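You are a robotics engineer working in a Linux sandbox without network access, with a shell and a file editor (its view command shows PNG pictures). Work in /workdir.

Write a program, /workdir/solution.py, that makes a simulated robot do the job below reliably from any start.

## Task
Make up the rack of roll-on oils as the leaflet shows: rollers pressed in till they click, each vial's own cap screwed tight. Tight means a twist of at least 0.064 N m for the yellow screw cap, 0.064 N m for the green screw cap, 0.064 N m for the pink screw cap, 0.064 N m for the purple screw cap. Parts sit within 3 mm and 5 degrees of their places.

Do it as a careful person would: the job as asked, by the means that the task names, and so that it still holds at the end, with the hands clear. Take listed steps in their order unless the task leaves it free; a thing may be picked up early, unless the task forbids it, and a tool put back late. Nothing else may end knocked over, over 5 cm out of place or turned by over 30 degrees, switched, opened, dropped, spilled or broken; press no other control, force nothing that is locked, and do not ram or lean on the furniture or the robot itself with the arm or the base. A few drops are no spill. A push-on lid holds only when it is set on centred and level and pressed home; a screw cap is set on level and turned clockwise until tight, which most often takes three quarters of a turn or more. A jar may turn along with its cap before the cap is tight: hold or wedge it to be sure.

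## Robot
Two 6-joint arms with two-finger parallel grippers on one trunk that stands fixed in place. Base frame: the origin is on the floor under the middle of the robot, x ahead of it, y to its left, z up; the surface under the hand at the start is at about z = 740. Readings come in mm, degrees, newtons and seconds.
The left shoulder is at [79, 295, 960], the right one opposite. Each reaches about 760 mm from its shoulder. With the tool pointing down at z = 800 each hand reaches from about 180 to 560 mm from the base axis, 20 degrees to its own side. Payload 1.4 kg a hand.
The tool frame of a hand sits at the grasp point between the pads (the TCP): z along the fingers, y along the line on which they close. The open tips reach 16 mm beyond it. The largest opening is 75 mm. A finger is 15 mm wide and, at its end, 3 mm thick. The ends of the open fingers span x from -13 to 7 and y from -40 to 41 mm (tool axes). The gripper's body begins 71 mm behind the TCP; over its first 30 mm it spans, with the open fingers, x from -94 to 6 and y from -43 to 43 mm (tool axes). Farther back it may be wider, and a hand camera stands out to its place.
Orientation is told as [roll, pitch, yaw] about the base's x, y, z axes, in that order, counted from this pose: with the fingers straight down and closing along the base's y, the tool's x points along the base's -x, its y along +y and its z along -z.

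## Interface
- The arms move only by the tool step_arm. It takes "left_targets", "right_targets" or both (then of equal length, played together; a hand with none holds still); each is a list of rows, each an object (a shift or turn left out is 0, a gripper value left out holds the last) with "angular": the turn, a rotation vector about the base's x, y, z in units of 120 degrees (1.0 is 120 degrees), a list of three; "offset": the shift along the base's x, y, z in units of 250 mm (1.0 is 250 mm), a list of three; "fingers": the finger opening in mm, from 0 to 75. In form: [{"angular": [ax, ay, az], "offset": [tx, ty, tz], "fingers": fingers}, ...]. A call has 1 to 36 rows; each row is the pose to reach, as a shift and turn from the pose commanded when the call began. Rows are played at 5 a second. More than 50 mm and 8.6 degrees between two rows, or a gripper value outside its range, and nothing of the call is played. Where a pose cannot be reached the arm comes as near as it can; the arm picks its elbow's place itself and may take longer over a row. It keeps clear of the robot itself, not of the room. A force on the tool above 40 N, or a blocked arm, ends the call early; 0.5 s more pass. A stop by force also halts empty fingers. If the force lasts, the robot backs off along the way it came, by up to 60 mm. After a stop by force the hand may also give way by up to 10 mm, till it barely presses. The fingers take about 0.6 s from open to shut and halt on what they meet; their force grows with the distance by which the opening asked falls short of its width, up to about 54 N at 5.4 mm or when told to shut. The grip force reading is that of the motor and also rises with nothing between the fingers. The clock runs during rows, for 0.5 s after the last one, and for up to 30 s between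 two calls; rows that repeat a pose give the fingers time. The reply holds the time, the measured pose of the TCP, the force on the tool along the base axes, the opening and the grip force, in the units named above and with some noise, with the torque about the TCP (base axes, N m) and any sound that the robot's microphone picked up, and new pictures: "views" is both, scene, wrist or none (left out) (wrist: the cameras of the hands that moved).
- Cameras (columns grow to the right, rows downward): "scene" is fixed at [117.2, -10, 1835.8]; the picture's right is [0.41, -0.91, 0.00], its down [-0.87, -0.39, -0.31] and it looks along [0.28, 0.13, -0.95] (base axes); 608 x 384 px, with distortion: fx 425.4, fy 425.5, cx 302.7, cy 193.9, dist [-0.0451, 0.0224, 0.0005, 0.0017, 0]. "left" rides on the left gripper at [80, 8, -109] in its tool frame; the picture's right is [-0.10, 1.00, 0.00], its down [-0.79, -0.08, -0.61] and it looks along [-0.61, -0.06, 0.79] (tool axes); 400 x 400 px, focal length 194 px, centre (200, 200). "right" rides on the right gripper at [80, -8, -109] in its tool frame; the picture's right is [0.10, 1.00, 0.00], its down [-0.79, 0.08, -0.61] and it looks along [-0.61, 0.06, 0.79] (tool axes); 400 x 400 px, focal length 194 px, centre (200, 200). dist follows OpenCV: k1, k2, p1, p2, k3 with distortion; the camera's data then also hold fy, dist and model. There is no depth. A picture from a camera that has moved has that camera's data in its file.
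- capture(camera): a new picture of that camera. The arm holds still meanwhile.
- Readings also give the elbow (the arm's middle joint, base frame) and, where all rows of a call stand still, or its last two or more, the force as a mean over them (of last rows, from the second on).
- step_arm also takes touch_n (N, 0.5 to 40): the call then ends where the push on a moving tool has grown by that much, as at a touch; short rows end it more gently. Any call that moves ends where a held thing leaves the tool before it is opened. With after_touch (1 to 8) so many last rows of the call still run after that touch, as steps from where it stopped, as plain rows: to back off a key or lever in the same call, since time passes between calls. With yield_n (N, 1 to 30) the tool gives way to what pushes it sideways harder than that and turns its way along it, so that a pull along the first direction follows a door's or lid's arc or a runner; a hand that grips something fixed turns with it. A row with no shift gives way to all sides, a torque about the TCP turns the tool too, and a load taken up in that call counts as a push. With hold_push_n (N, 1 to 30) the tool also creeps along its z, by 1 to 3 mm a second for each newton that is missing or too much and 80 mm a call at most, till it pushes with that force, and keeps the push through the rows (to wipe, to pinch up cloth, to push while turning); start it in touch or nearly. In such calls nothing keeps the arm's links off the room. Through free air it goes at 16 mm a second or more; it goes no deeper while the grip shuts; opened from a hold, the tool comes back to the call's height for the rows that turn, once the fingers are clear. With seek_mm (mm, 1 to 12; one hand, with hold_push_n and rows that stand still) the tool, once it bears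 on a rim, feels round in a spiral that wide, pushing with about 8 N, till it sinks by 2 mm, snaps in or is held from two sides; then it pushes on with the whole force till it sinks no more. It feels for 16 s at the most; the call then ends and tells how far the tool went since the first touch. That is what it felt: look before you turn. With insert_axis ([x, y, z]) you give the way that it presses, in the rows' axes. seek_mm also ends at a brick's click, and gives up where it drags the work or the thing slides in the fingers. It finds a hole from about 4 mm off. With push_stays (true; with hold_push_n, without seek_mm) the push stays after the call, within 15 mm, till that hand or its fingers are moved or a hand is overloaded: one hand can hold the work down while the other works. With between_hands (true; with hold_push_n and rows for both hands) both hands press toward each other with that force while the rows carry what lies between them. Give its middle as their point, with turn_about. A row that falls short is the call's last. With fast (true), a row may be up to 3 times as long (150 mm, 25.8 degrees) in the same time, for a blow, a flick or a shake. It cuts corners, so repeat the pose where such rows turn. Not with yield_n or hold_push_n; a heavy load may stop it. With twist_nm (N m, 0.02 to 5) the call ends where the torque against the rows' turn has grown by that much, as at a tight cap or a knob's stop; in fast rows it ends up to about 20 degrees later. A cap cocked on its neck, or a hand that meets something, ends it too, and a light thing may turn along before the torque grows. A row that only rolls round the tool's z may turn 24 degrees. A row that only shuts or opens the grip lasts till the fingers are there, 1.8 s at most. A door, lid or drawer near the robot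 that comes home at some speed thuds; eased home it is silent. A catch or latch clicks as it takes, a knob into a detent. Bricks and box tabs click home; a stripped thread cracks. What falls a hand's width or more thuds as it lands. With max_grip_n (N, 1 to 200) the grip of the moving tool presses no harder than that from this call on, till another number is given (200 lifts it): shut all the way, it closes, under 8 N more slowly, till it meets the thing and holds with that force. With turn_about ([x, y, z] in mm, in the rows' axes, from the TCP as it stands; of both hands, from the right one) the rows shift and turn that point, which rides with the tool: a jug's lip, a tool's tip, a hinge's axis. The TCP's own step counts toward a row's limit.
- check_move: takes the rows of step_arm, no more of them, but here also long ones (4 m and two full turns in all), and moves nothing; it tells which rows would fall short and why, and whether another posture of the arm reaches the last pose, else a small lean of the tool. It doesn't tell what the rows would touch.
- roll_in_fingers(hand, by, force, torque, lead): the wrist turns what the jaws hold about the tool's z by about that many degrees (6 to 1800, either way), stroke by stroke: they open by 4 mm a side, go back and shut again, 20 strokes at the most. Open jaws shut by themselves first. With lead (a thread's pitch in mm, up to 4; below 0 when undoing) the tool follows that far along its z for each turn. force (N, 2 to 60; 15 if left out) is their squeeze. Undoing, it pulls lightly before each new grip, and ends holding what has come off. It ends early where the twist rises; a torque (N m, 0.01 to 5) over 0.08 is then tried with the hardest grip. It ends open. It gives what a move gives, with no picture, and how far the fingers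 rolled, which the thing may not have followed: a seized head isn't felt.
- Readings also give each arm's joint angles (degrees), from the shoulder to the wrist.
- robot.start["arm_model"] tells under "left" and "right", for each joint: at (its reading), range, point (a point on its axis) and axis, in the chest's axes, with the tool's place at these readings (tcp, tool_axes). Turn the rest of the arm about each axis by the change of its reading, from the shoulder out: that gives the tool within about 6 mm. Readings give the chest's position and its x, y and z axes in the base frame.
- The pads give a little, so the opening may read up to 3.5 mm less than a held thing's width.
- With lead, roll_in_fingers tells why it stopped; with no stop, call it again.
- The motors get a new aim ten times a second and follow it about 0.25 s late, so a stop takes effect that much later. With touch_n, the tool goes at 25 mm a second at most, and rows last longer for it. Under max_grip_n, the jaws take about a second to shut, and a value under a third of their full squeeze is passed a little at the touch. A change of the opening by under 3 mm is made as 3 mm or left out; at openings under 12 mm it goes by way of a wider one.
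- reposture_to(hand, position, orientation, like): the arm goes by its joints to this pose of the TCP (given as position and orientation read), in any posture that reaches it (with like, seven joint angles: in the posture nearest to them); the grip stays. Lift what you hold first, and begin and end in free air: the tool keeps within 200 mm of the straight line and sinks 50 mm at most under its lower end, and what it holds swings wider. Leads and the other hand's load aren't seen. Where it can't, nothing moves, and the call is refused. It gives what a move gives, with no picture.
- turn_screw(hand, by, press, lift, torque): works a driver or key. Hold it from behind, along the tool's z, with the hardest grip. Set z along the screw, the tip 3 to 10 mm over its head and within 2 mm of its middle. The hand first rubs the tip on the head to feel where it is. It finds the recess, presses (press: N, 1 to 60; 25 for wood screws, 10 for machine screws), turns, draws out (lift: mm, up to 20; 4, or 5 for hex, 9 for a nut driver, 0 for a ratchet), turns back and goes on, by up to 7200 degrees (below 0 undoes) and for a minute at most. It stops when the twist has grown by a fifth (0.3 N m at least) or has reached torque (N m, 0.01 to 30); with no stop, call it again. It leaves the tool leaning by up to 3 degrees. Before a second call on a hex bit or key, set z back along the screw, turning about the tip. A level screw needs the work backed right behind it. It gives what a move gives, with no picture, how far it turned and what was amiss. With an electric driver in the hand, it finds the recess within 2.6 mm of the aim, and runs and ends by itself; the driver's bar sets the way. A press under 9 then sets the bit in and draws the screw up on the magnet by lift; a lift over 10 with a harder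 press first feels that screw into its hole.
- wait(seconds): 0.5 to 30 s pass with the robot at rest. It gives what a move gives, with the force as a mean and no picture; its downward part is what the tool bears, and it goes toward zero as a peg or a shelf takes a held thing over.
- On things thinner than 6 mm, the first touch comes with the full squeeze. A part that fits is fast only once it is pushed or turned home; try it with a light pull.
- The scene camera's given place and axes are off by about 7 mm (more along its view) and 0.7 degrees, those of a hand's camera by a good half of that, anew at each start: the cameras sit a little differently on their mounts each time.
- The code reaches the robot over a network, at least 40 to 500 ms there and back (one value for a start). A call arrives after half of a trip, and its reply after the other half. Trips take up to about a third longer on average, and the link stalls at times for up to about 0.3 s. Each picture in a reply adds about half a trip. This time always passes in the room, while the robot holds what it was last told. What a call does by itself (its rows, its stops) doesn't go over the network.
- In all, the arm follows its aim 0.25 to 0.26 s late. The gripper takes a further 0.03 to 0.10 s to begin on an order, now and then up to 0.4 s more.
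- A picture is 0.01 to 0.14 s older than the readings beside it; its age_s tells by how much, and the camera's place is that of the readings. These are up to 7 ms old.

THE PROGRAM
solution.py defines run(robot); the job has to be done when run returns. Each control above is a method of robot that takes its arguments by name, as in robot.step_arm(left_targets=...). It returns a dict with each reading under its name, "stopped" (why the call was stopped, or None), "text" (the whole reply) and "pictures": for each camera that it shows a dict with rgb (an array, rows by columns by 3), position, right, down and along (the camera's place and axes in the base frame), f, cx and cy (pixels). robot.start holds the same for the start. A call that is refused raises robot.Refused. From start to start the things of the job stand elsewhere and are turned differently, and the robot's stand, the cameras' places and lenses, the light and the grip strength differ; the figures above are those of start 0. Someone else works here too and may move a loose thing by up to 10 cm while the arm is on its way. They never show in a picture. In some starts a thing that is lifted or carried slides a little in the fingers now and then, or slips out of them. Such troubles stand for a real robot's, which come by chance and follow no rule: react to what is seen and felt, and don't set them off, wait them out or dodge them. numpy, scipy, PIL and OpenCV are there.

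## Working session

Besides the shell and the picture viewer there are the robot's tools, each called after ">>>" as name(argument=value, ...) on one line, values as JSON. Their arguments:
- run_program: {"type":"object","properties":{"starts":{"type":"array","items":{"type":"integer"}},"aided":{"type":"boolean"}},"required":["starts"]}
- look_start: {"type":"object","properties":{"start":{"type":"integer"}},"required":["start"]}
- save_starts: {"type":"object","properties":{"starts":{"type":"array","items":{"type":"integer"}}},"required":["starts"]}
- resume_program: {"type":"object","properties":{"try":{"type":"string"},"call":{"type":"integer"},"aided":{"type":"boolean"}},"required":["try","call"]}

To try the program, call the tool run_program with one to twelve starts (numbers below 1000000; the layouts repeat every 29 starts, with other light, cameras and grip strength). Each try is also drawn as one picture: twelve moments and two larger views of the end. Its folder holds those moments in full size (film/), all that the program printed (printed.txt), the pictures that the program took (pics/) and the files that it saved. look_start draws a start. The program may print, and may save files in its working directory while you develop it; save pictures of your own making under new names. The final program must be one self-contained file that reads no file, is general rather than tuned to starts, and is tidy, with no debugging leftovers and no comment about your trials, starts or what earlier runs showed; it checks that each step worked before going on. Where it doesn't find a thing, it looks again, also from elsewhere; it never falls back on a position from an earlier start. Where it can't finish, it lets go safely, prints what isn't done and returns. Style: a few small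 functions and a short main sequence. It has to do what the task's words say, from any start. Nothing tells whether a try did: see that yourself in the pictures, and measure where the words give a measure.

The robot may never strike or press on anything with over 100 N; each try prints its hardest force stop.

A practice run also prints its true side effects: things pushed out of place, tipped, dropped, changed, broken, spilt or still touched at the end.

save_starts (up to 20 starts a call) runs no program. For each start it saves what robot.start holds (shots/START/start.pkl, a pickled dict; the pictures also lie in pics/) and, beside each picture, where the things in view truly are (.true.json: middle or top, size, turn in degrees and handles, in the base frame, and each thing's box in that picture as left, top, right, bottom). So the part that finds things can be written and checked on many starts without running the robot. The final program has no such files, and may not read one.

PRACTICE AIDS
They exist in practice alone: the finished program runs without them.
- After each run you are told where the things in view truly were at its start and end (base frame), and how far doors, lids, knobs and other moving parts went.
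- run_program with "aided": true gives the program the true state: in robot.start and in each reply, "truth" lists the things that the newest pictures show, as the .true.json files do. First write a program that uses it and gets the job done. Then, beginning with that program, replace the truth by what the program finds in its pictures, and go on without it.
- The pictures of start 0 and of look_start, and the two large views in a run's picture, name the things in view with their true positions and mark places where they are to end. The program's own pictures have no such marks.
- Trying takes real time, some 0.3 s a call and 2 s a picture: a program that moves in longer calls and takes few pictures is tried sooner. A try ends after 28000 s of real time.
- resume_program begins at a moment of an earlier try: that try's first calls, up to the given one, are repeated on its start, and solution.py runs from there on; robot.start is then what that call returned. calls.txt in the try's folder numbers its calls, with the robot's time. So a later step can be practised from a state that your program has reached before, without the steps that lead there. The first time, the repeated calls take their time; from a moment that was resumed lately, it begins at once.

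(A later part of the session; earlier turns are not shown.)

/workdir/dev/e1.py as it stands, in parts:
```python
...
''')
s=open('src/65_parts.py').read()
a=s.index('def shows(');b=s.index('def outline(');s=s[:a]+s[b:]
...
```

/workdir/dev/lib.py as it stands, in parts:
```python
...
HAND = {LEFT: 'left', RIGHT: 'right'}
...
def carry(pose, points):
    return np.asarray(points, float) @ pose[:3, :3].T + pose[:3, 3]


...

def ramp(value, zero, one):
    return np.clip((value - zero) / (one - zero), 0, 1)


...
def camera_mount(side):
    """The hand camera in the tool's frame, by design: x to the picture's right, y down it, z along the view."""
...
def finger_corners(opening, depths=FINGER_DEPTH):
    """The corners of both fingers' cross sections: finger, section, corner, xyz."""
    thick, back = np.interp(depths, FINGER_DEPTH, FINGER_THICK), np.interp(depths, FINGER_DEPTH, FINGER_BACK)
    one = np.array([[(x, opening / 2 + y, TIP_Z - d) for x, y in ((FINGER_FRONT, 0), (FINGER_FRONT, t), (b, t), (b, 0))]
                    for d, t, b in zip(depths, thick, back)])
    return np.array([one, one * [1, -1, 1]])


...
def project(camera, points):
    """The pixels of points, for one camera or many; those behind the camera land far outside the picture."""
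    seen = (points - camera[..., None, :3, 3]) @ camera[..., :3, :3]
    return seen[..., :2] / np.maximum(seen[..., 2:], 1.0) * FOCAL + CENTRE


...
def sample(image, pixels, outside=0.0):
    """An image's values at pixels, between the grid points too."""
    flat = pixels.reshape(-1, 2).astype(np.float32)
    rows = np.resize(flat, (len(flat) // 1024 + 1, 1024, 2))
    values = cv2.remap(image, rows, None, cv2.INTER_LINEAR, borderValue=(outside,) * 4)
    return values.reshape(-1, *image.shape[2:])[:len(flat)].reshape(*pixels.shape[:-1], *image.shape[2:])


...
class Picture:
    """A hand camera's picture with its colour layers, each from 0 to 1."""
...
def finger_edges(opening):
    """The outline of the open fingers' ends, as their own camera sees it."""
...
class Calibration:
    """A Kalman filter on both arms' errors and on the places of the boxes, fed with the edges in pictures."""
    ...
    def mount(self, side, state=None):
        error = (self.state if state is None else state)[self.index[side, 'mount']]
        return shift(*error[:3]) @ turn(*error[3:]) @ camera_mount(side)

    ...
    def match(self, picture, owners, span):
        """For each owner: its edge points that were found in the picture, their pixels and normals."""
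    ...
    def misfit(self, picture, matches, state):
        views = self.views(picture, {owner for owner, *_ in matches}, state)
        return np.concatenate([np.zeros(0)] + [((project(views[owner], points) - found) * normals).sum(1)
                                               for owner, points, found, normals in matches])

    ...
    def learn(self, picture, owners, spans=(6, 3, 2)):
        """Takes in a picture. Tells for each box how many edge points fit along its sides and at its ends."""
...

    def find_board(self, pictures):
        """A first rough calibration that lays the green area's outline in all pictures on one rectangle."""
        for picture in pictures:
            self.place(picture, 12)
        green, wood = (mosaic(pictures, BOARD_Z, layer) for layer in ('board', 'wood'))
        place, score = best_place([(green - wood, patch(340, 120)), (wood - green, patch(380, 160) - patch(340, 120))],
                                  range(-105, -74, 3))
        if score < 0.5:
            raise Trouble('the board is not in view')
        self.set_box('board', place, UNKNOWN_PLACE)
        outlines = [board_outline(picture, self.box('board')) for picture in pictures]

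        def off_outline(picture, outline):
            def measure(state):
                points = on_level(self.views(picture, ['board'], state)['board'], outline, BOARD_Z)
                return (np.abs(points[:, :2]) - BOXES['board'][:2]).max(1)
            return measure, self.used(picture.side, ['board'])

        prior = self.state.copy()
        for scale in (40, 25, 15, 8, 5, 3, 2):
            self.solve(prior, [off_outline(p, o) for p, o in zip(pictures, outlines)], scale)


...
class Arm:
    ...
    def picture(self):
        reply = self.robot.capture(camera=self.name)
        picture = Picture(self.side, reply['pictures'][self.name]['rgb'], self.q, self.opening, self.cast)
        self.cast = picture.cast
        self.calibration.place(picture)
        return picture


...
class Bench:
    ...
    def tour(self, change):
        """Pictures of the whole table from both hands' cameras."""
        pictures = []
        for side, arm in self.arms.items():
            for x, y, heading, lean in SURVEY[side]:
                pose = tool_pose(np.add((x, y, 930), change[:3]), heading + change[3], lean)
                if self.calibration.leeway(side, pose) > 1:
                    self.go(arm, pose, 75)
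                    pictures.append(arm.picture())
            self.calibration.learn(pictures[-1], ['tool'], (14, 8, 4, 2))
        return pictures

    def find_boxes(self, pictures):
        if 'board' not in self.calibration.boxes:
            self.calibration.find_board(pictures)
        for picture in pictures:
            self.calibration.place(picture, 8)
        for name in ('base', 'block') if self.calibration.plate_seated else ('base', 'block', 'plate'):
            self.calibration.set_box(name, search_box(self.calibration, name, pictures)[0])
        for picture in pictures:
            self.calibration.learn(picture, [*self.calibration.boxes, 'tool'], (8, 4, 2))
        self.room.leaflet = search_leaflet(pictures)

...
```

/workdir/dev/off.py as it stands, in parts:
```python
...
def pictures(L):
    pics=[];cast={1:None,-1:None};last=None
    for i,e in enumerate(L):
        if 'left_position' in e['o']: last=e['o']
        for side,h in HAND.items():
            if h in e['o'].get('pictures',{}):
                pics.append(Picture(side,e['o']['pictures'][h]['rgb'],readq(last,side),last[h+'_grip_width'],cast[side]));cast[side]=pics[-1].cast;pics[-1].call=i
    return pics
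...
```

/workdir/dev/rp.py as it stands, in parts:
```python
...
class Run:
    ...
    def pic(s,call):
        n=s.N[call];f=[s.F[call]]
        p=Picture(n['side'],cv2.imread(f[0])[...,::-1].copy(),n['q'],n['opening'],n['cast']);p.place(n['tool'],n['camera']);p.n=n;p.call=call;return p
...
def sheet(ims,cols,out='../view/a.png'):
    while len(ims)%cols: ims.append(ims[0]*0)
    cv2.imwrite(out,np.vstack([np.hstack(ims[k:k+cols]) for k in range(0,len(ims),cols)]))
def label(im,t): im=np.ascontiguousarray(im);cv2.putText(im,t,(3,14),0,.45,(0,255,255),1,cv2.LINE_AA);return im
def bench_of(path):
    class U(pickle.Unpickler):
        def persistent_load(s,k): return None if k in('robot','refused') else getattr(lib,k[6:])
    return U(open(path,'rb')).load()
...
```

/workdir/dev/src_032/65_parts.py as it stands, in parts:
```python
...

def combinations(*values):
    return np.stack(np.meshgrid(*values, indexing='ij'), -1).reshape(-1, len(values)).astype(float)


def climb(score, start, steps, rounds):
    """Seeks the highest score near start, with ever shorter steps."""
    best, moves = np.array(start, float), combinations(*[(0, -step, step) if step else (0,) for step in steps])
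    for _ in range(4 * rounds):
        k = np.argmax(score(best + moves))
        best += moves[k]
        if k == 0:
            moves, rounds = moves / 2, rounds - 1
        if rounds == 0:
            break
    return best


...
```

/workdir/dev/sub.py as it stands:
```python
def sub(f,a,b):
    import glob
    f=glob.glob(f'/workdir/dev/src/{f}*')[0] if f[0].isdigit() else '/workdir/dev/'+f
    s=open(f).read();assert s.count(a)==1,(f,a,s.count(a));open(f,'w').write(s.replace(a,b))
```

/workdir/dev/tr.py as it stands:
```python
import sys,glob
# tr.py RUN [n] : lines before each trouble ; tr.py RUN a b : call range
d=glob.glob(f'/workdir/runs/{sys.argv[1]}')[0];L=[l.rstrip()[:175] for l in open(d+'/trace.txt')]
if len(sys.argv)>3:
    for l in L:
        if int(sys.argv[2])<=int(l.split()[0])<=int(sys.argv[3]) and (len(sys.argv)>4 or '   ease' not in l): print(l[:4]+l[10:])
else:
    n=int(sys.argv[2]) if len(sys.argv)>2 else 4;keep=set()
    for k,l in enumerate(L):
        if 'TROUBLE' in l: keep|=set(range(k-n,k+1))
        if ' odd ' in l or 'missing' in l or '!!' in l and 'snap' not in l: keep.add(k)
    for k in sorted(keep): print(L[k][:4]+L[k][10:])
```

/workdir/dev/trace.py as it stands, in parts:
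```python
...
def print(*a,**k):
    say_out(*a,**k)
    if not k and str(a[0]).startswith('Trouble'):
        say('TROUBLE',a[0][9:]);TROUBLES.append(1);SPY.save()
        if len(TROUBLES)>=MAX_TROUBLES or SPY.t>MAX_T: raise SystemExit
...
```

View /workdir/view/a.png

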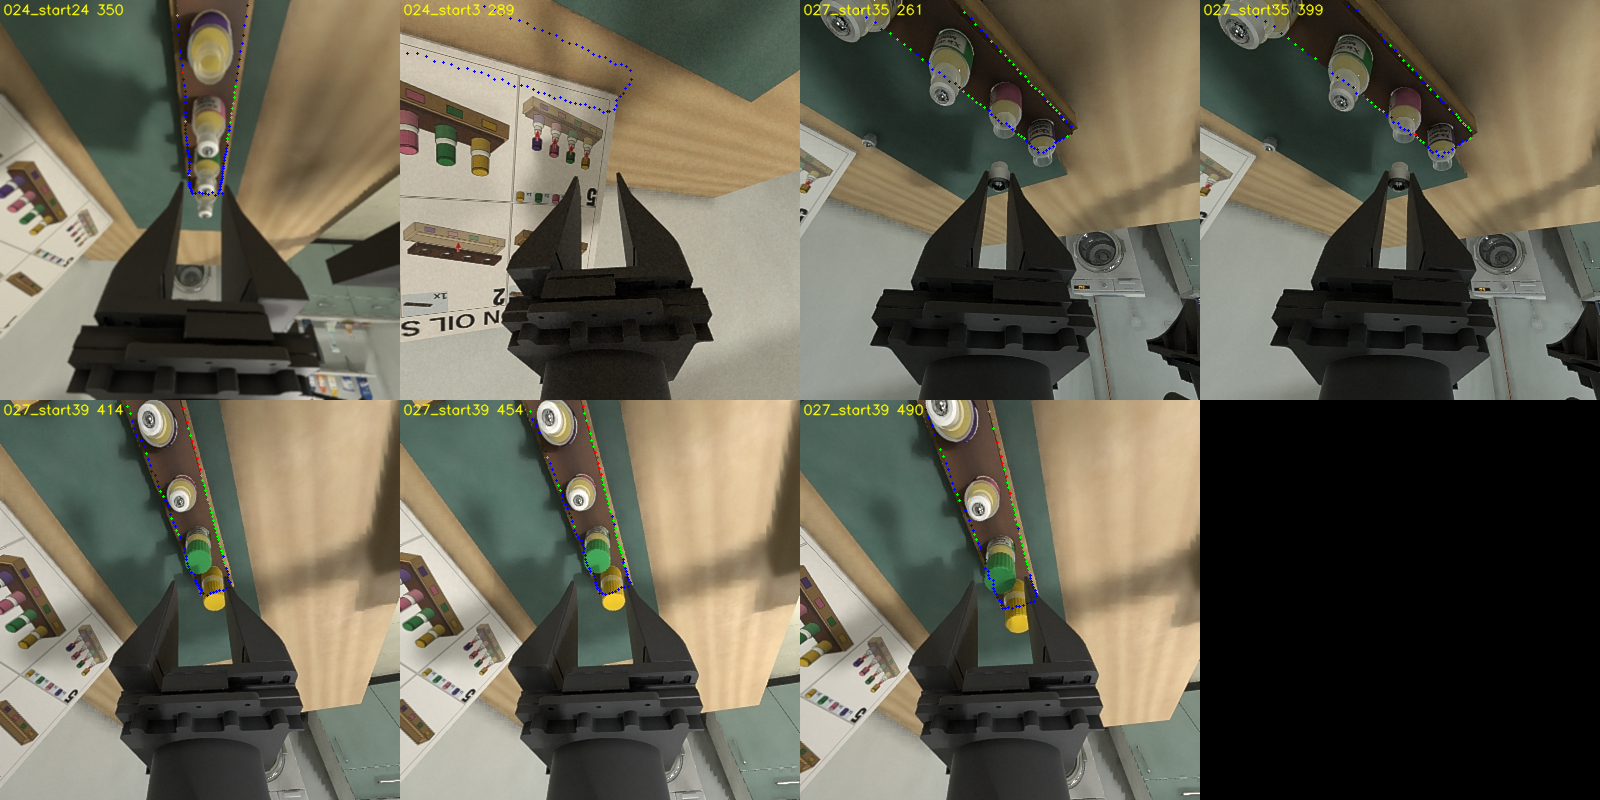

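```bash
cd /workdir/dev; cat > t77.py <<'EOF'
from rp import *
np.set_printoptions(precision=1,suppress=True,linewidth=200)
R=Run('032_start57');ims=[]
for c in (157,342,246,410,434,436,438,140):
    p=R.pic(c);im=np.ascontiguousarray(p.rgb[...,::-1])
    if c not in (434,436,438):
        im=cv2.resize(im[110:243,133:266],(400,400),interpolation=cv2.INTER_CUBIC)
        for u in project(p.camera,carry(p.tool,finger_corners(p.opening))).reshape(-1,2): cv2.circle(im,tuple(((u-(133,110)+.5)*400/133).round().astype(int)),1,(0,0,255),-1)
    ims.append(label(im,f'{c} {HAND[p.side]}'))
sheet(ims,4)
for f in sorted(glob.glob('../runs/032_start*/cp_*screw_capyellow.pkl'))+glob.glob('../runs/032_start57/cp_*'):
    if '57' in f and 'roller' not in f: continue
    c=bench_of(f).calibration;print(f[12:40],*[np.r_[c.state[c.index[s,'tip']],c.state[c.index[s,'mount']][:3]] for s in HAND])
EOF
python3 t77.py; cat src/20_*.py | sed -n 1,200p | grep -n "TIP_Z\|FINGER" 
```

```text
start31/cp_303_screw_capyell [ 0.4  0.1 -0.6  1.4 -1.3 -4.6] [-0.7 -0.6  0.2 -7.5 -0.8 11.2]
start32/cp_334_screw_capyell [ 0.6  0.4 -1.2 -0.8  0.2  4.5] [-0.1 -0.1 -1.   4.5  0.   3. ]
start34/cp_270_screw_capyell [-0.1  0.4 -0.2 -2.  -0.2  3.8] [-0.3 -0.2 -0.4  0.6  3.5  2.2]
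start35/cp_309_screw_capyell [-0.1  0.5 -2.   2.7 -0.1 -2.1] [-0.1 -0.2 -0.7 -4.8  1.4  2. ]
start36/cp_437_screw_capyell [ 0.2  0.1 -1.6 -1.1 -2.1 -0.9] [-0.3  0.1 -0.9 -0.8 -2.1  2.5]
start51/cp_264_screw_capyell [-0.   0.6 -0.6  1.1 -0.6  4.5] [-0.5  0.   0.2 -5.1  1.4  0.4]
start53/cp_298_screw_capyell [ 0.4  0.2 -1.5 -1.4  1.6 -0.1] [-0.3  0.  -0.3  0.3 -0.4  7. ]
start56/cp_527_screw_capyell [ 0.4  0.4 -1.2 -2.  -0.5  2.6] [-0.   0.1 -1.4 -1.7  5.3  1.7]
start64/cp_294_screw_capyell [ 0.1  0.4 -1.1  2.7  3.6  0.2] [ 0.1 -0.2 -1.1 -1.9  0.6  4.3]
start87/cp_485_screw_capyell [ 0.4  0.2 -3.2  5.   3.6 -4.6] [-0.  -0.6 -0.4  0.8  2.3  7.4]
start90/cp_333_screw_capyell [ 0.4  0.5 -1.4 -0.7  2.4 -0.8] [-0.4 -0.4 -0.2 -5.2  2.1  4.8]
start57/cp_152_fit_rollergre [ 0.2  0.2 -0.3 -1.3  6.6  7.8] [-0.  -1.6  4.3  2.6 -2.4 -1.6]
start57/cp_431_fit_rollerpur [ 0.1  0.3 -1.  -1.4  6.7  8. ] [-0.3 -0.9  3.1  2.5 -3.   1.4]
start57/cp_278_fit_rollerpin [ 0.1  0.2 -0.8 -1.4  6.7  7.9] [-0.4 -1.1  4.4  2.6 -2.7  0.1]
start57/cp_131_fit_rolleryel [ 0.2  0.2 -0.2 -1.3  6.6  7.7] [ 0.  -1.6  4.3  2.6 -2.4 -1.6]
9:TIP_Z, FINGER_FRONT = 14.5, 7.0
10:FINGER_DEPTH = (0, 4, 10, 16, 22, 30, 40, 55, 68, 82)
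11:FINGER_THICK = (2, 2.7, 3.75, 4.8, 5.8, 7.6, 11, 17, 21, 24)
12:FINGER_BACK = (-8, -11.6, -17, -21, -24.7, -29.6, -36, -50, -70, -94)
28:    return pose @ FINGERS_DOWN, np.array(joints)
68:def finger_corners(opening, depths=FINGER_DEPTH):
70:    thick, back = np.interp(depths, FINGER_DEPTH, FINGER_THICK), np.interp(depths, FINGER_DEPTH, FINGER_BACK)
71:    one = np.array([[(x, opening / 2 + y, TIP_Z - d) for x, y in ((FINGER_FRONT, 0), (FINGER_FRONT, t), (b, t), (b, 0))]
```

View /workdir/view/a.png

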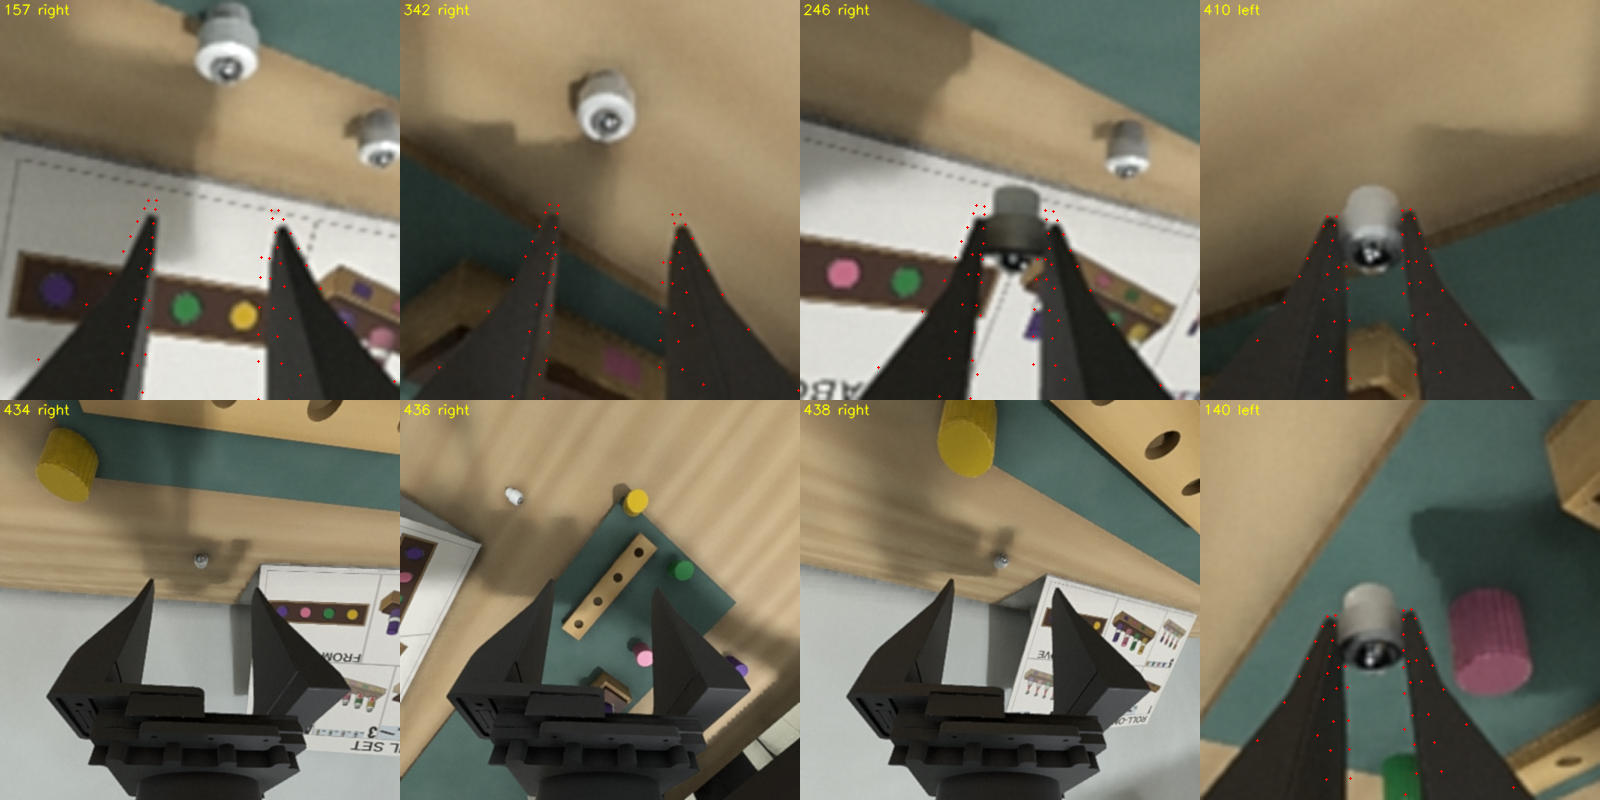

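```bash
cd /workdir/dev; cat sv.py | head -30; cat > t78.py <<'EOF'
from rp import *
np.set_printoptions(precision=1,suppress=True,linewidth=200)
R=Run(sys.argv[1]);side=int(sys.argv[2]);calls=[c for c in sorted(R.N) if 'boxes' not in R.N[c]][:14];P=[R.pic(c) for c in calls if R.N[c]['side']==side];ims=[]
for p in P:
    c=Calibration();c.learn(p,['tool'],(14,8,4,2));M=c.match(p,['tool'],2);m=c.misfit(p,M,c.state)
    print(p.call,c.state[c.index[side,'tip']],c.state[c.index[side,'mount']],len(m),(abs(m)<.7).sum())
    im=cv2.resize(np.ascontiguousarray(p.rgb[150:283,70:336,::-1]),(532,266),interpolation=cv2.INTER_CUBIC)
    for u in project(c.mount(side),finger_edges(75).points): cv2.circle(im,tuple(((u-(70,150)+.5)*2).round().astype(int)),1,(0,0,255),-1)
    ims.append(label(im,str(p.call)))
    if p is P[-1]: ims.append(cv2.resize((np.dstack([p.layers['dark']]*3)*255).astype('u1')[150:283,70:336],(532,266)))
sheet(ims,3)
EOF
python3 t78.py 032_start57 -1
```

```text
from rp import *
# offline replay of the logged surveys: survey_at(run, call) gives a bench as it was, the tour's pictures and the truth
def surveys(run):
    return [int(l.split()[0]) for l in open(f'/workdir/runs/{run}/trace.txt') if 'SURVEY' in l]
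def survey_at(run,call):
    R=Run(run);cps=sorted((int(os.path.basename(f).split('_')[1]),f) for f in glob.glob(R.dir+'/cp_*.pkl'))
    calls=[]
    for k in sorted(R.N,reverse=True):
        if k<=call:
            if 'boxes' in R.N[k]: break
            if R.N[k]['opening']>70: calls.append(k)
    calls=calls[::-1];first=not any('boxes' in R.N[k] for k in R.N if k<call)
    b=bench_of([f for c,f in cps if c>=call][0] if first else [f for c,f in cps if c<calls[0]][-1])
    if first:
        n=R.N[min(k for k in R.N if 'boxes' in R.N[k])];b.calibration.plate_seated=False
        for k,B in n['boxes'].items(): b.calibration.set_box(k,(*B[:2,3],np.degrees(np.arctan2(B[1,0],B[0,0]))))
    else:
        n=R.N[max(k for k in R.N if k<call and 'boxes' in R.N[k])]
        for q,(kind,colour,pose,seat) in zip(b.room.parts,n['parts']): q.pose,q.seat,q.colour=pose,seat,colour
    P=[R.pic(k) for k in calls[:14]];T={};b.W=next(n['W'] for n in R.N.values() if n.get('W') is not None)
    for p in P:
        b.calibration.place(p)
        for t in R.truth(p.call): T[t['name']+str(t['centre'])]=dict(t,mid=carry(b.W,t['centre']))
    return b,P,list(T.values())
KEY={'roller':'roller insert','vial':'vial','cap':'cap'}
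def tilt_of(pose): return round(np.degrees(np.arccos(np.clip(pose[2,2],-1,1))))
def near(T,kind,at): return min([t for t in T if KEY[kind] in t['name']],key=lambda t:np.linalg.norm(t['mid']-at))
ALL=[(r,c) for r in sorted(os.path.basename(d) for d in glob.glob('/workdir/runs/024_*')) for c in surveys(r)]
25 [0. 0. 0.] [ 2.2 -3.5  4.7 -0.   0.   0. ] 75 72
27 [0. 0. 0.] [ 1.8 -3.2  2.7 -0.  -0.   0. ] 47 29
29 [0. 0. 0.] [ 2.4 -3.4  4.3 -0.   0.   0. ] 61 50
31 [0. 0. 0.] [ 2.4 -3.4  4.5 -0.   0.   0. ] 65 53
33 [0. 0. 0.] [ 2.5 -3.5  3.9  0.   0.   0. ] 64 39
35 [0. 0. 0.] [ 2.3 -3.5  4.9 -0.   0.   0. ] 67 60
37 [0. 0. 0.] [ 0.5 -0.6 -0.7 -0.  -0.   0. ] 19 14
```

View /workdir/view/a.png

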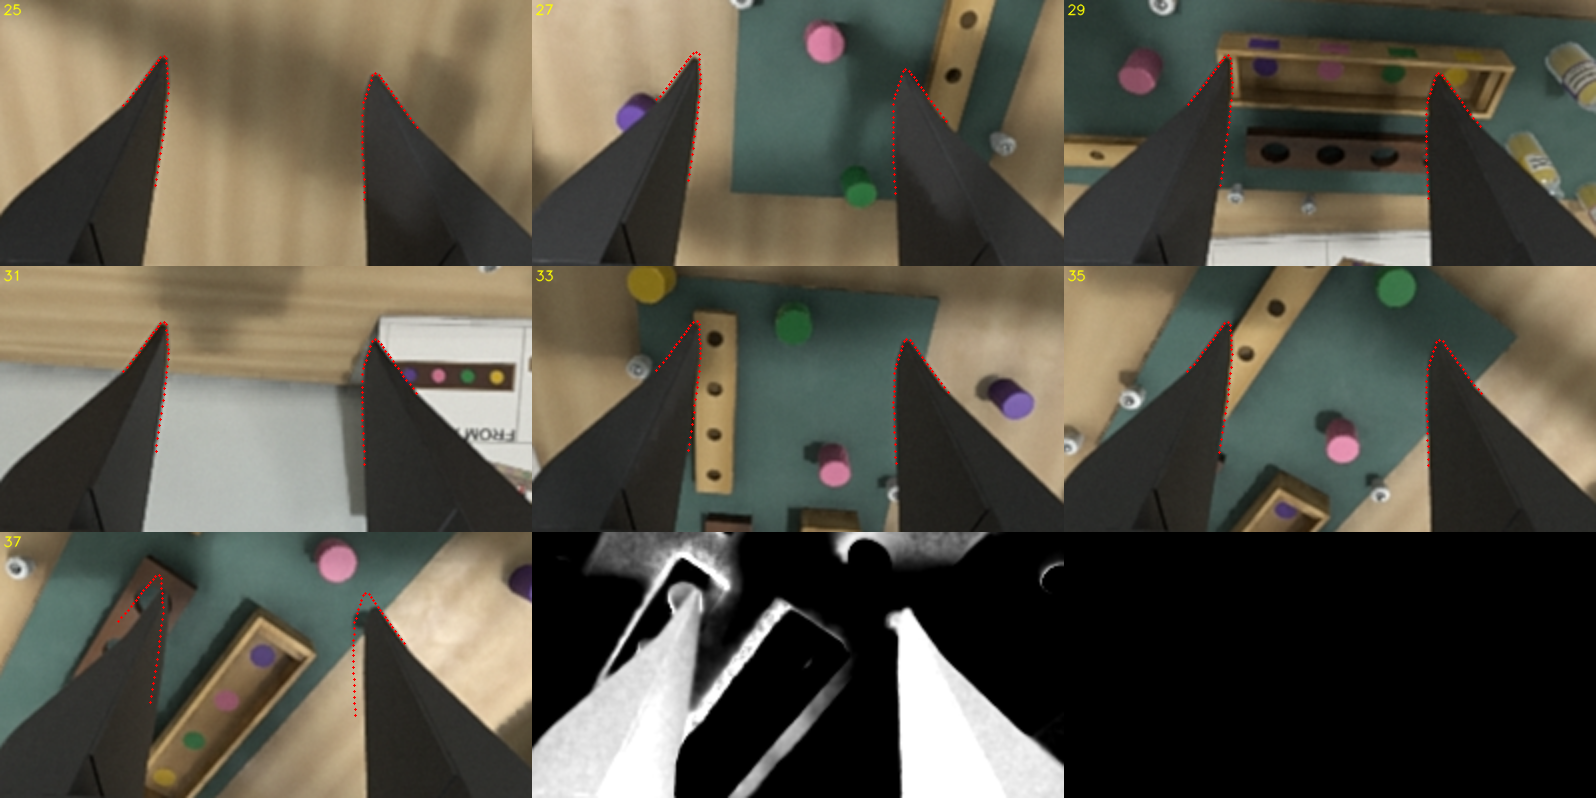

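```bash
cd /workdir/dev; cat > t79.py <<'EOF'
from rp import *
np.set_printoptions(precision=1,suppress=True,linewidth=200)
D=[];ims=[]
for d in sorted(glob.glob('../runs/03[12]_start*')+glob.glob('../runs/027_start*')):
    R=Run(os.path.basename(d));calls=[c for c in sorted(R.N) if 'boxes' not in R.N[c] and c<45 and R.N[c]['opening']>70][:14]
    cps=sorted((int(os.path.basename(f).split('_')[1]),f) for f in glob.glob(d+'/cp_*'));fin=bench_of(cps[-1][1]).calibration
    for side in HAND:
        P=[R.pic(c) for c in calls if R.N[c]['side']==side]
        p=Picture(side,np.mean([p.rgb for p in P],0).astype(np.float32),P[-1].q,P[-1].opening,P[-1].cast)
        c=Calibration();c.learn(p,['tool'],(14,8,4,2));M=c.match(p,['tool'],2);m=c.misfit(p,M,c.state);i=c.index[side,'mount']
        diff=(fin.state[i]-c.state[i])[:3];D.append([*diff,*fin.state[c.index[side,'tip']],len(m),(abs(m)<.7).sum()])
        if abs(diff).max()>1 or (abs(m)<.7).sum()<62: print(d[8:],side,c.state[i][:3],diff,fin.state[c.index[side,'tip']],len(m),(abs(m)<.7).sum(),p.cast-P[-1].cast)
D=np.array(D);print(np.percentile(D,[0,5,50,95,100],axis=0));print(np.sqrt(np.diag(c.covariance)[i]))
EOF
python3 t79.py
```

```text
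027_start37 -1 [-6.3 -2.3  0.5] [-1.3 -0.5  2.7] [-0.4 -0.  -0.9] 76 39 [0. 0.]
027_start45 1 [ 3.1 -1.6  0.2] [ 3.5 -1.4 -5.4] [ 0.3  0.5 -0.9] 47 38 [0. 0.]
031_start19 -1 [-5.4  2.7  3.2] [-0.3  0.1  1.3] [-0.1 -0.4 -0.8] 77 68 [0. 0.]
031_start20 -1 [ 2.9 -0.   2.7] [-6.3  3.9 11.9] [-0.3 -0.1 -0.9] 37 35 [0. 0.]
031_start30 -1 [0.7 2.2 7. ] [-0.2  0.2  1.5] [ 0.4 -0.1 -0.5] 76 54 [0. 0.]
031_start32 1 [-0.6  0.   3.3] [-0.2  0.2  1. ] [ 0.5  0.4 -2.1] 75 73 [0. 0.]
031_start33 -1 [-2.3 -0.5 -1.9] [-3.1  2.   6.2] [-3.   1.4  3.7] 38 37 [0. 0.]
032_start31 -1 [-1.3  2.  -0.8] [-6.1 -2.7 12. ] [-0.5 -0.4  0.3] 37 36 [0. 0.]
032_start32 1 [-0.6  0.   3.4] [-0.3  0.2  1.1] [ 0.6  0.4 -1.1] 75 73 [0. 0.]
032_start34 -1 [0.6 3.5 2. ] [-0.   0.   0.2] [-0.1 -0.1 -0.7] 66 61 [0. 0.]
032_start51 1 [ 1.1 -0.8  4.3] [-0.   0.2  0.2] [ 0.   0.6 -0.5] 68 61 [0. 0.]
032_start57 1 [-0.6  5.9  1.2] [-0.8  0.8  6.8] [ 0.1  0.3 -1. ] 52 33 [0. 0.]
032_start57 -1 [ 2.4 -3.5  4.6] [ 0.1  0.5 -3.2] [-0.3 -0.9  3.1] 76 68 [0. 0.]
032_start87 1 [ 4.5  3.3 -3. ] [ 0.5  0.4 -1.5] [ 0.4  0.3 -2.5] 76 58 [0. 0.]
032_start87 -1 [0.9 2.3 6.1] [-0.1  0.   1.3] [ 0.1 -0.5 -0.4] 74 69 [0. 0.]
[[-6.3 -2.7 -5.4 -3.  -0.9 -2.5 37.  33. ]
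 [-1.  -0.2 -0.8 -0.4 -0.5 -2.1 49.8 37.5]
 [-0.1  0.1  0.2  0.   0.1 -0.9 77.  70. ]
 [ 0.3  0.4  4.3  0.5  0.5  0.1 78.  74. ]
 [ 3.5  3.9 12.   0.6  1.4  3.7 78.  76. ]]
[0.3 0.2 0.8 0.3 0.3 0.3]
```

```bash
cd /workdir/dev; cat > e5.py <<'EOF'
from sub import sub
sub('40_','''    def find_board(self, pictures):''','''    def find_fingers(self, pictures):
        """Finds where a camera sits from the open fingers, which alone stay sharp in the mean of its pictures."""
        last = pictures[-1]
        mean = Picture(last.side, np.mean([picture.rgb for picture in pictures], 0), last.q, last.opening, last.cast)
        edges, shifts = finger_edges(last.opening), combinations(*[np.arange(-21, 21.1, 1.5)] * 3)
        inner, outer = (sample(mean.light, project(camera_mount(last.side), edges.points + step * edges.toward - shifts[:, None]))
                        for step in (1, -1))
        self.state[self.index[last.side, 'mount'][:3]] = shifts[np.argmax(np.minimum(outer - inner, 0.5).sum(1))]
        self.learn(mean, ['tool'], (4, 2, 2))

    def find_board(self, pictures):''')
sub('70_','''            self.calibration.learn(pictures[-1], ['tool'], (14, 8, 4, 2))
''','')
sub('70_','''        if 'board' not in self.calibration.boxes:
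''','''        if 'board' not in self.calibration.boxes:
            for side in HAND:
                self.calibration.find_fingers([picture for picture in pictures if picture.side == side])
''')
s=open('src/65_parts.py').read();a=s.index('def combinations');b=s.index('def climb')
f=s[a:b];open('src/65_parts.py','w').write(s[:a]+s[b:]);sub('10_','def ramp(',f+'def ramp(')
sub('t79.py',"c=Calibration();c.learn(p,['tool'],(14,8,4,2));","c=Calibration();t=time.time();c.find_fingers(P);t=time.time()-t;")
EOF
python3 e5.py; python3 build.py; python3 t79.py
```

```text
031_start33 -1 [-8.3  3.3  9.5] [ 3.  -1.8 -5.3] [-3.   1.4  3.7] 78 66 [0. 0.]
032_start34 -1 [0.6 3.5 2.2] [-0.  -0.   0.1] [-0.1 -0.1 -0.7] 66 61 [0. 0.]
032_start57 -1 [ 2.2 -3.6  5.9] [ 0.4  0.6 -4.6] [-0.3 -0.9  3.1] 78 71 [0. 0.]
[[-0.2 -1.8 -5.3 -3.  -0.9 -2.5 66.  61. ]
 [-0.2 -0.2 -0.4 -0.4 -0.5 -2.1 70.  64. ]
 [-0.   0.   0.   0.   0.1 -0.9 78.  70. ]
 [ 0.2  0.2  0.5  0.5  0.5  0.1 78.  74. ]
 [ 3.   0.6  0.7  0.6  1.4  3.7 78.  75. ]]
[0.3 0.2 0.7 0.3 0.3 0.3]
```

```bash
cd /workdir/dev; for s in 56 36 87 53; do echo "== $s"; python3 tr.py 032_start$s 5 | cut -c1-135; done
```

```text
== 56
  37   odd roller [ 424. -123.  751.] T0 | true T90 err [-1.1 -2.4  3. ]
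 161 plan roller left lean 55 cost 0  -> [ 300. -140.  740.] T0
 163   locate roller [322.   2. 748.] T90 | true T90 err [-2.2 -1.3  0.4] q 0.18
 165   locate roller [321.   2. 748.] T90 | true T90 err [-2.4 -0.9  0.4] q 0.27
 167     ease [329.5  10.  759.5] off [ 4.1 -1.2  4. ] [-0.5 -0.9  0. ]
 167   pick opening 28.8
 167 TROUBLE the fingers met something on their way to the roller.
 210 plan roller left lean 55 cost 0  -> [ 300. -140.  740.] T0
 212   locate roller [322.   2. 748.] T90 | true T90 err [-1.6 -0.7  0.4] q 0.22
 214   locate roller [322.   2. 748.] T90 | true T90 err [-2.2 -1.   0.4] q 0.35
 216     ease [329.6   9.9 759.5] off [ 4.5 -2.1  3.9] [-0.6 -1.  -0. ]
 216   pick opening 28.4
 216 TROUBLE the fingers met something on their way to the roller.
 246   odd roller [707. -40. 749.] T135 | true T0 err [ 7.8  1.7 -1.8]
 253 plan roller left lean 55 cost 0  -> [380. -80. 740.] T0
 255   locate roller [321.   2. 748.] T90 | true T90 err [-1.8 -0.8  0.4] q 0.26
 257   locate roller [320.   3. 748.] T90 | true T90 err [-2.4 -0.3  0.4] q 0.30
 259     ease [328.8  10.2 759.5] off [ 6.4 -3.2  4.2] [-0.9 -1.7 -0. ]
 259   pick opening 28.4
 259 TROUBLE the fingers met something on their way to the roller.
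 289   odd roller [321.   2. 751.] T180 | true T90 err [-2.6 -0.3  3. ]
 363 plan roller left lean 55 cost 0  -> [ 320. -100.  740.] T0
 365   locate roller [319.   1. 748.] T90 | true T90 err [-3.6 -0.6  0.4] q 0.19
 367   locate roller [319.   1. 748.] T90 | true T90 err [-3.5  0.2  0.4] q 0.33
 369     ease [327.2   9.2 759.5] off [ 2.4 -2.   3.6] [-0.3 -0.8 -0.2]
 369   pick opening 28.8
 369 TROUBLE the fingers met something on their way to the roller.
 405   odd roller [320.   1. 748.] T90 | true T90 err [-3.  -0.1  0.4]
== 36
  37   odd roller [695. 127. 749.] T135 | true T90 err [1.1 1.2 1.2]
 129   locate purple vial [448. 256. 786.] T0 | true T0 err [-0.7 -1.2  0. ] q 0.60
 131     ease [445.5 256.  802.3] off [-0.2  0.  -0.3] [ 0.2  0.  -0.1]
 134   load 28.0 true-est in tool [-0.2  1.1  0.5] T1/1
 134   pick opening 28.0 true-est in tool [-0.2  1.1  0.5] T1/1
 136   load 27.8 true-est in tool [ 6.5 -0.2 11.2] T7/0
 136 TROUBLE the purple vial has slid in the fingers.
 353 plan roller left lean 55 cost 0  -> [380. -80. 740.] T0
 355   locate roller [319.   1. 748.] T90 | true T90 err [-1.2 -1.7  0.4] q 0.10
 357   locate roller [320.   1. 748.] T90 | true T90 err [-0.2 -0.9  0.4] q 0.29
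 359     ease [328.6   8.9 759.5] off [ 8.7 -5.3 11.3] [-1.4 -2.3 -0.1]
 359   pick opening 29.2
 359 TROUBLE the fingers met something on their way to the roller.
== 87
  37   odd purple vial [346. 549. 754.] T90 | true T91 err [-2.9  0.9  0.5]
  37 STEP seat_plate
  37 plan plate left lean 20 cost 0  -> goal
  40   locate plate [547. 188. 756.] T0 | true T0 err [ 0.6 -0.4  0. ] [82. 30.]
  42   locate plate [547. 188. 756.] T0 | true T0 err [-21.8 -49.3   0. ] [0. 0.]
  42 TROUBLE the plate is no longer where it was.
 182   locate purple vial [319.  79. 754.] T90 | true T91 err [-0.8 -0.6  0.5] q 0.66
 184   locate purple vial [319.  81. 754.] T90 | true T91 err [-1.1  0.7  0.5] q 0.57
 186     ease [309.8  90.5 759.4] off [-0.9  0.2 -0.5] [ 0.1  0.3 -0.1]
 188    !! None stopped in row 5 (left hand): the held thing left the tool; the commanded pose is now the measured one
 188   pick opening 1.6 true-est in tool [28.3 -0.3 34.5] T91/90
 188 TROUBLE the left arm was stopped: stopped in row 5 (left hand): the held thing left the tool; the commanded pose is now the measur
 246   locate purple vial [322. 185. 777.] T0 | true T0 err [ 0.9 -1.1  0. ] q 0.61
 248   locate purple vial [321. 185. 777.] T0 | true T0 err [ 0.6 -1.2  0. ] q 0.65
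 250     ease [319.8 185.5 793.7] off [-0.2  0.3 -0. ] [ 0.2  0.2 -0.2]
 252    !! None stopped in row 5 (left hand): the held thing left the tool; the commanded pose is now the measured one
 252   pick opening 0.0 true-est in tool [ 5.7  0.8 43.9] T0/0
 252 TROUBLE the left arm was stopped: stopped in row 5 (left hand): the held thing left the tool; the commanded pose is now the measur
 298   odd roller [ 657. -167.  749.] T135 | true T90 err [ 1.7 -0.3  1.2]
== 53
 547   look base [80.  6.] err [-0.6 -1.5]
 547   seated pink cap [498.   4. 837.] T0 | true T0 err [-1.4  0.6  4. ] q 0.64
 547 STEP screw_cap purple
 547 plan purple cap right lean 15 cost 0  -> goal
 550   locate purple cap [ 396. -226.  754.] T0 | true T0 err [73.2 -0.4  0.5] q -0.57
 550 TROUBLE the purple cap is no longer where it was.
```

```bash
cd /workdir/dev; ls; wc -l src/*
```

```text
__pycache__
audit.py
build.py
core.py
cv.py
cv2_.py
cv3.py
devhooks.py
e1.py
e2.py
e3.py
e4.py
e5.py
ed1.py
ed2.py
edge.py
edge2.py
ends.pkl
errm.py
errm2.py
exp1.py
exp10.py
exp11.py
exp12.py
exp2.py
exp3.py
exp4.py
exp5.py
exp6.py
exp7.py
exp7b.py
exp8.py
exp9.py
exp9b.py
exp9c.py
fitpose.py
found.pkl
found0.pkl
found1.pkl
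kin0.py
lg.py
lib.py
mech.py
mk_views.py
mont.py
off.py
ov.py
ovl.py
poses.pkl
rp.py
sets.pkl
src
src_024
src_027
src_031
src_032
stretch.pkl
sub.py
summ.py
survey.pkl
survey_old.pkl
sv.py
t1.py
t10.py
t11.py
t12.py
t13.py
t14.py
t15.py
t16.py
t17.py
t18.py
t19.py
t2.py
t20.py
t21.py
t22.py
t23.py
t24.py
t25.py
t26.py
t27.py
t28.py
t29.py
t3.py
t30.py
t31.py
t32.py
t33.py
t34.py
t35.py
t36.py
t37.py
t38.py
t39.py
t4.py
t40.py
t41.py
t42.py
t43.py
t44.py
t45.py
t46.py
t47.py
t48.py
t49.py
t5.py
t50.py
t51.py
t52.py
t53.py
t54.py
t55.py
t56.py
t57.py
t58.py
t59.py
t6.py
t60.py
t61.py
t62.py
t63.py
t64.py
t65.py
t66.py
t67.py
t68.py
t69.py
t7.py
t70.py
t71.py
t72.py
t73.py
t74.py
t75.py
t76.py
t77.py
t78.py
t79.py
t8.py
t9.py
tr.py
trace.py
views.pkl
   92 src/10_basics.py
   79 src/20_arm_model.py
  133 src/30_picture.py
  350 src/40_calibration.py
  132 src/50_arm.py
  144 src/60_room.py
  258 src/65_parts.py
  186 src/68_plan.py
  324 src/70_job.py
  194 src/80_steps.py
 1892 total
```

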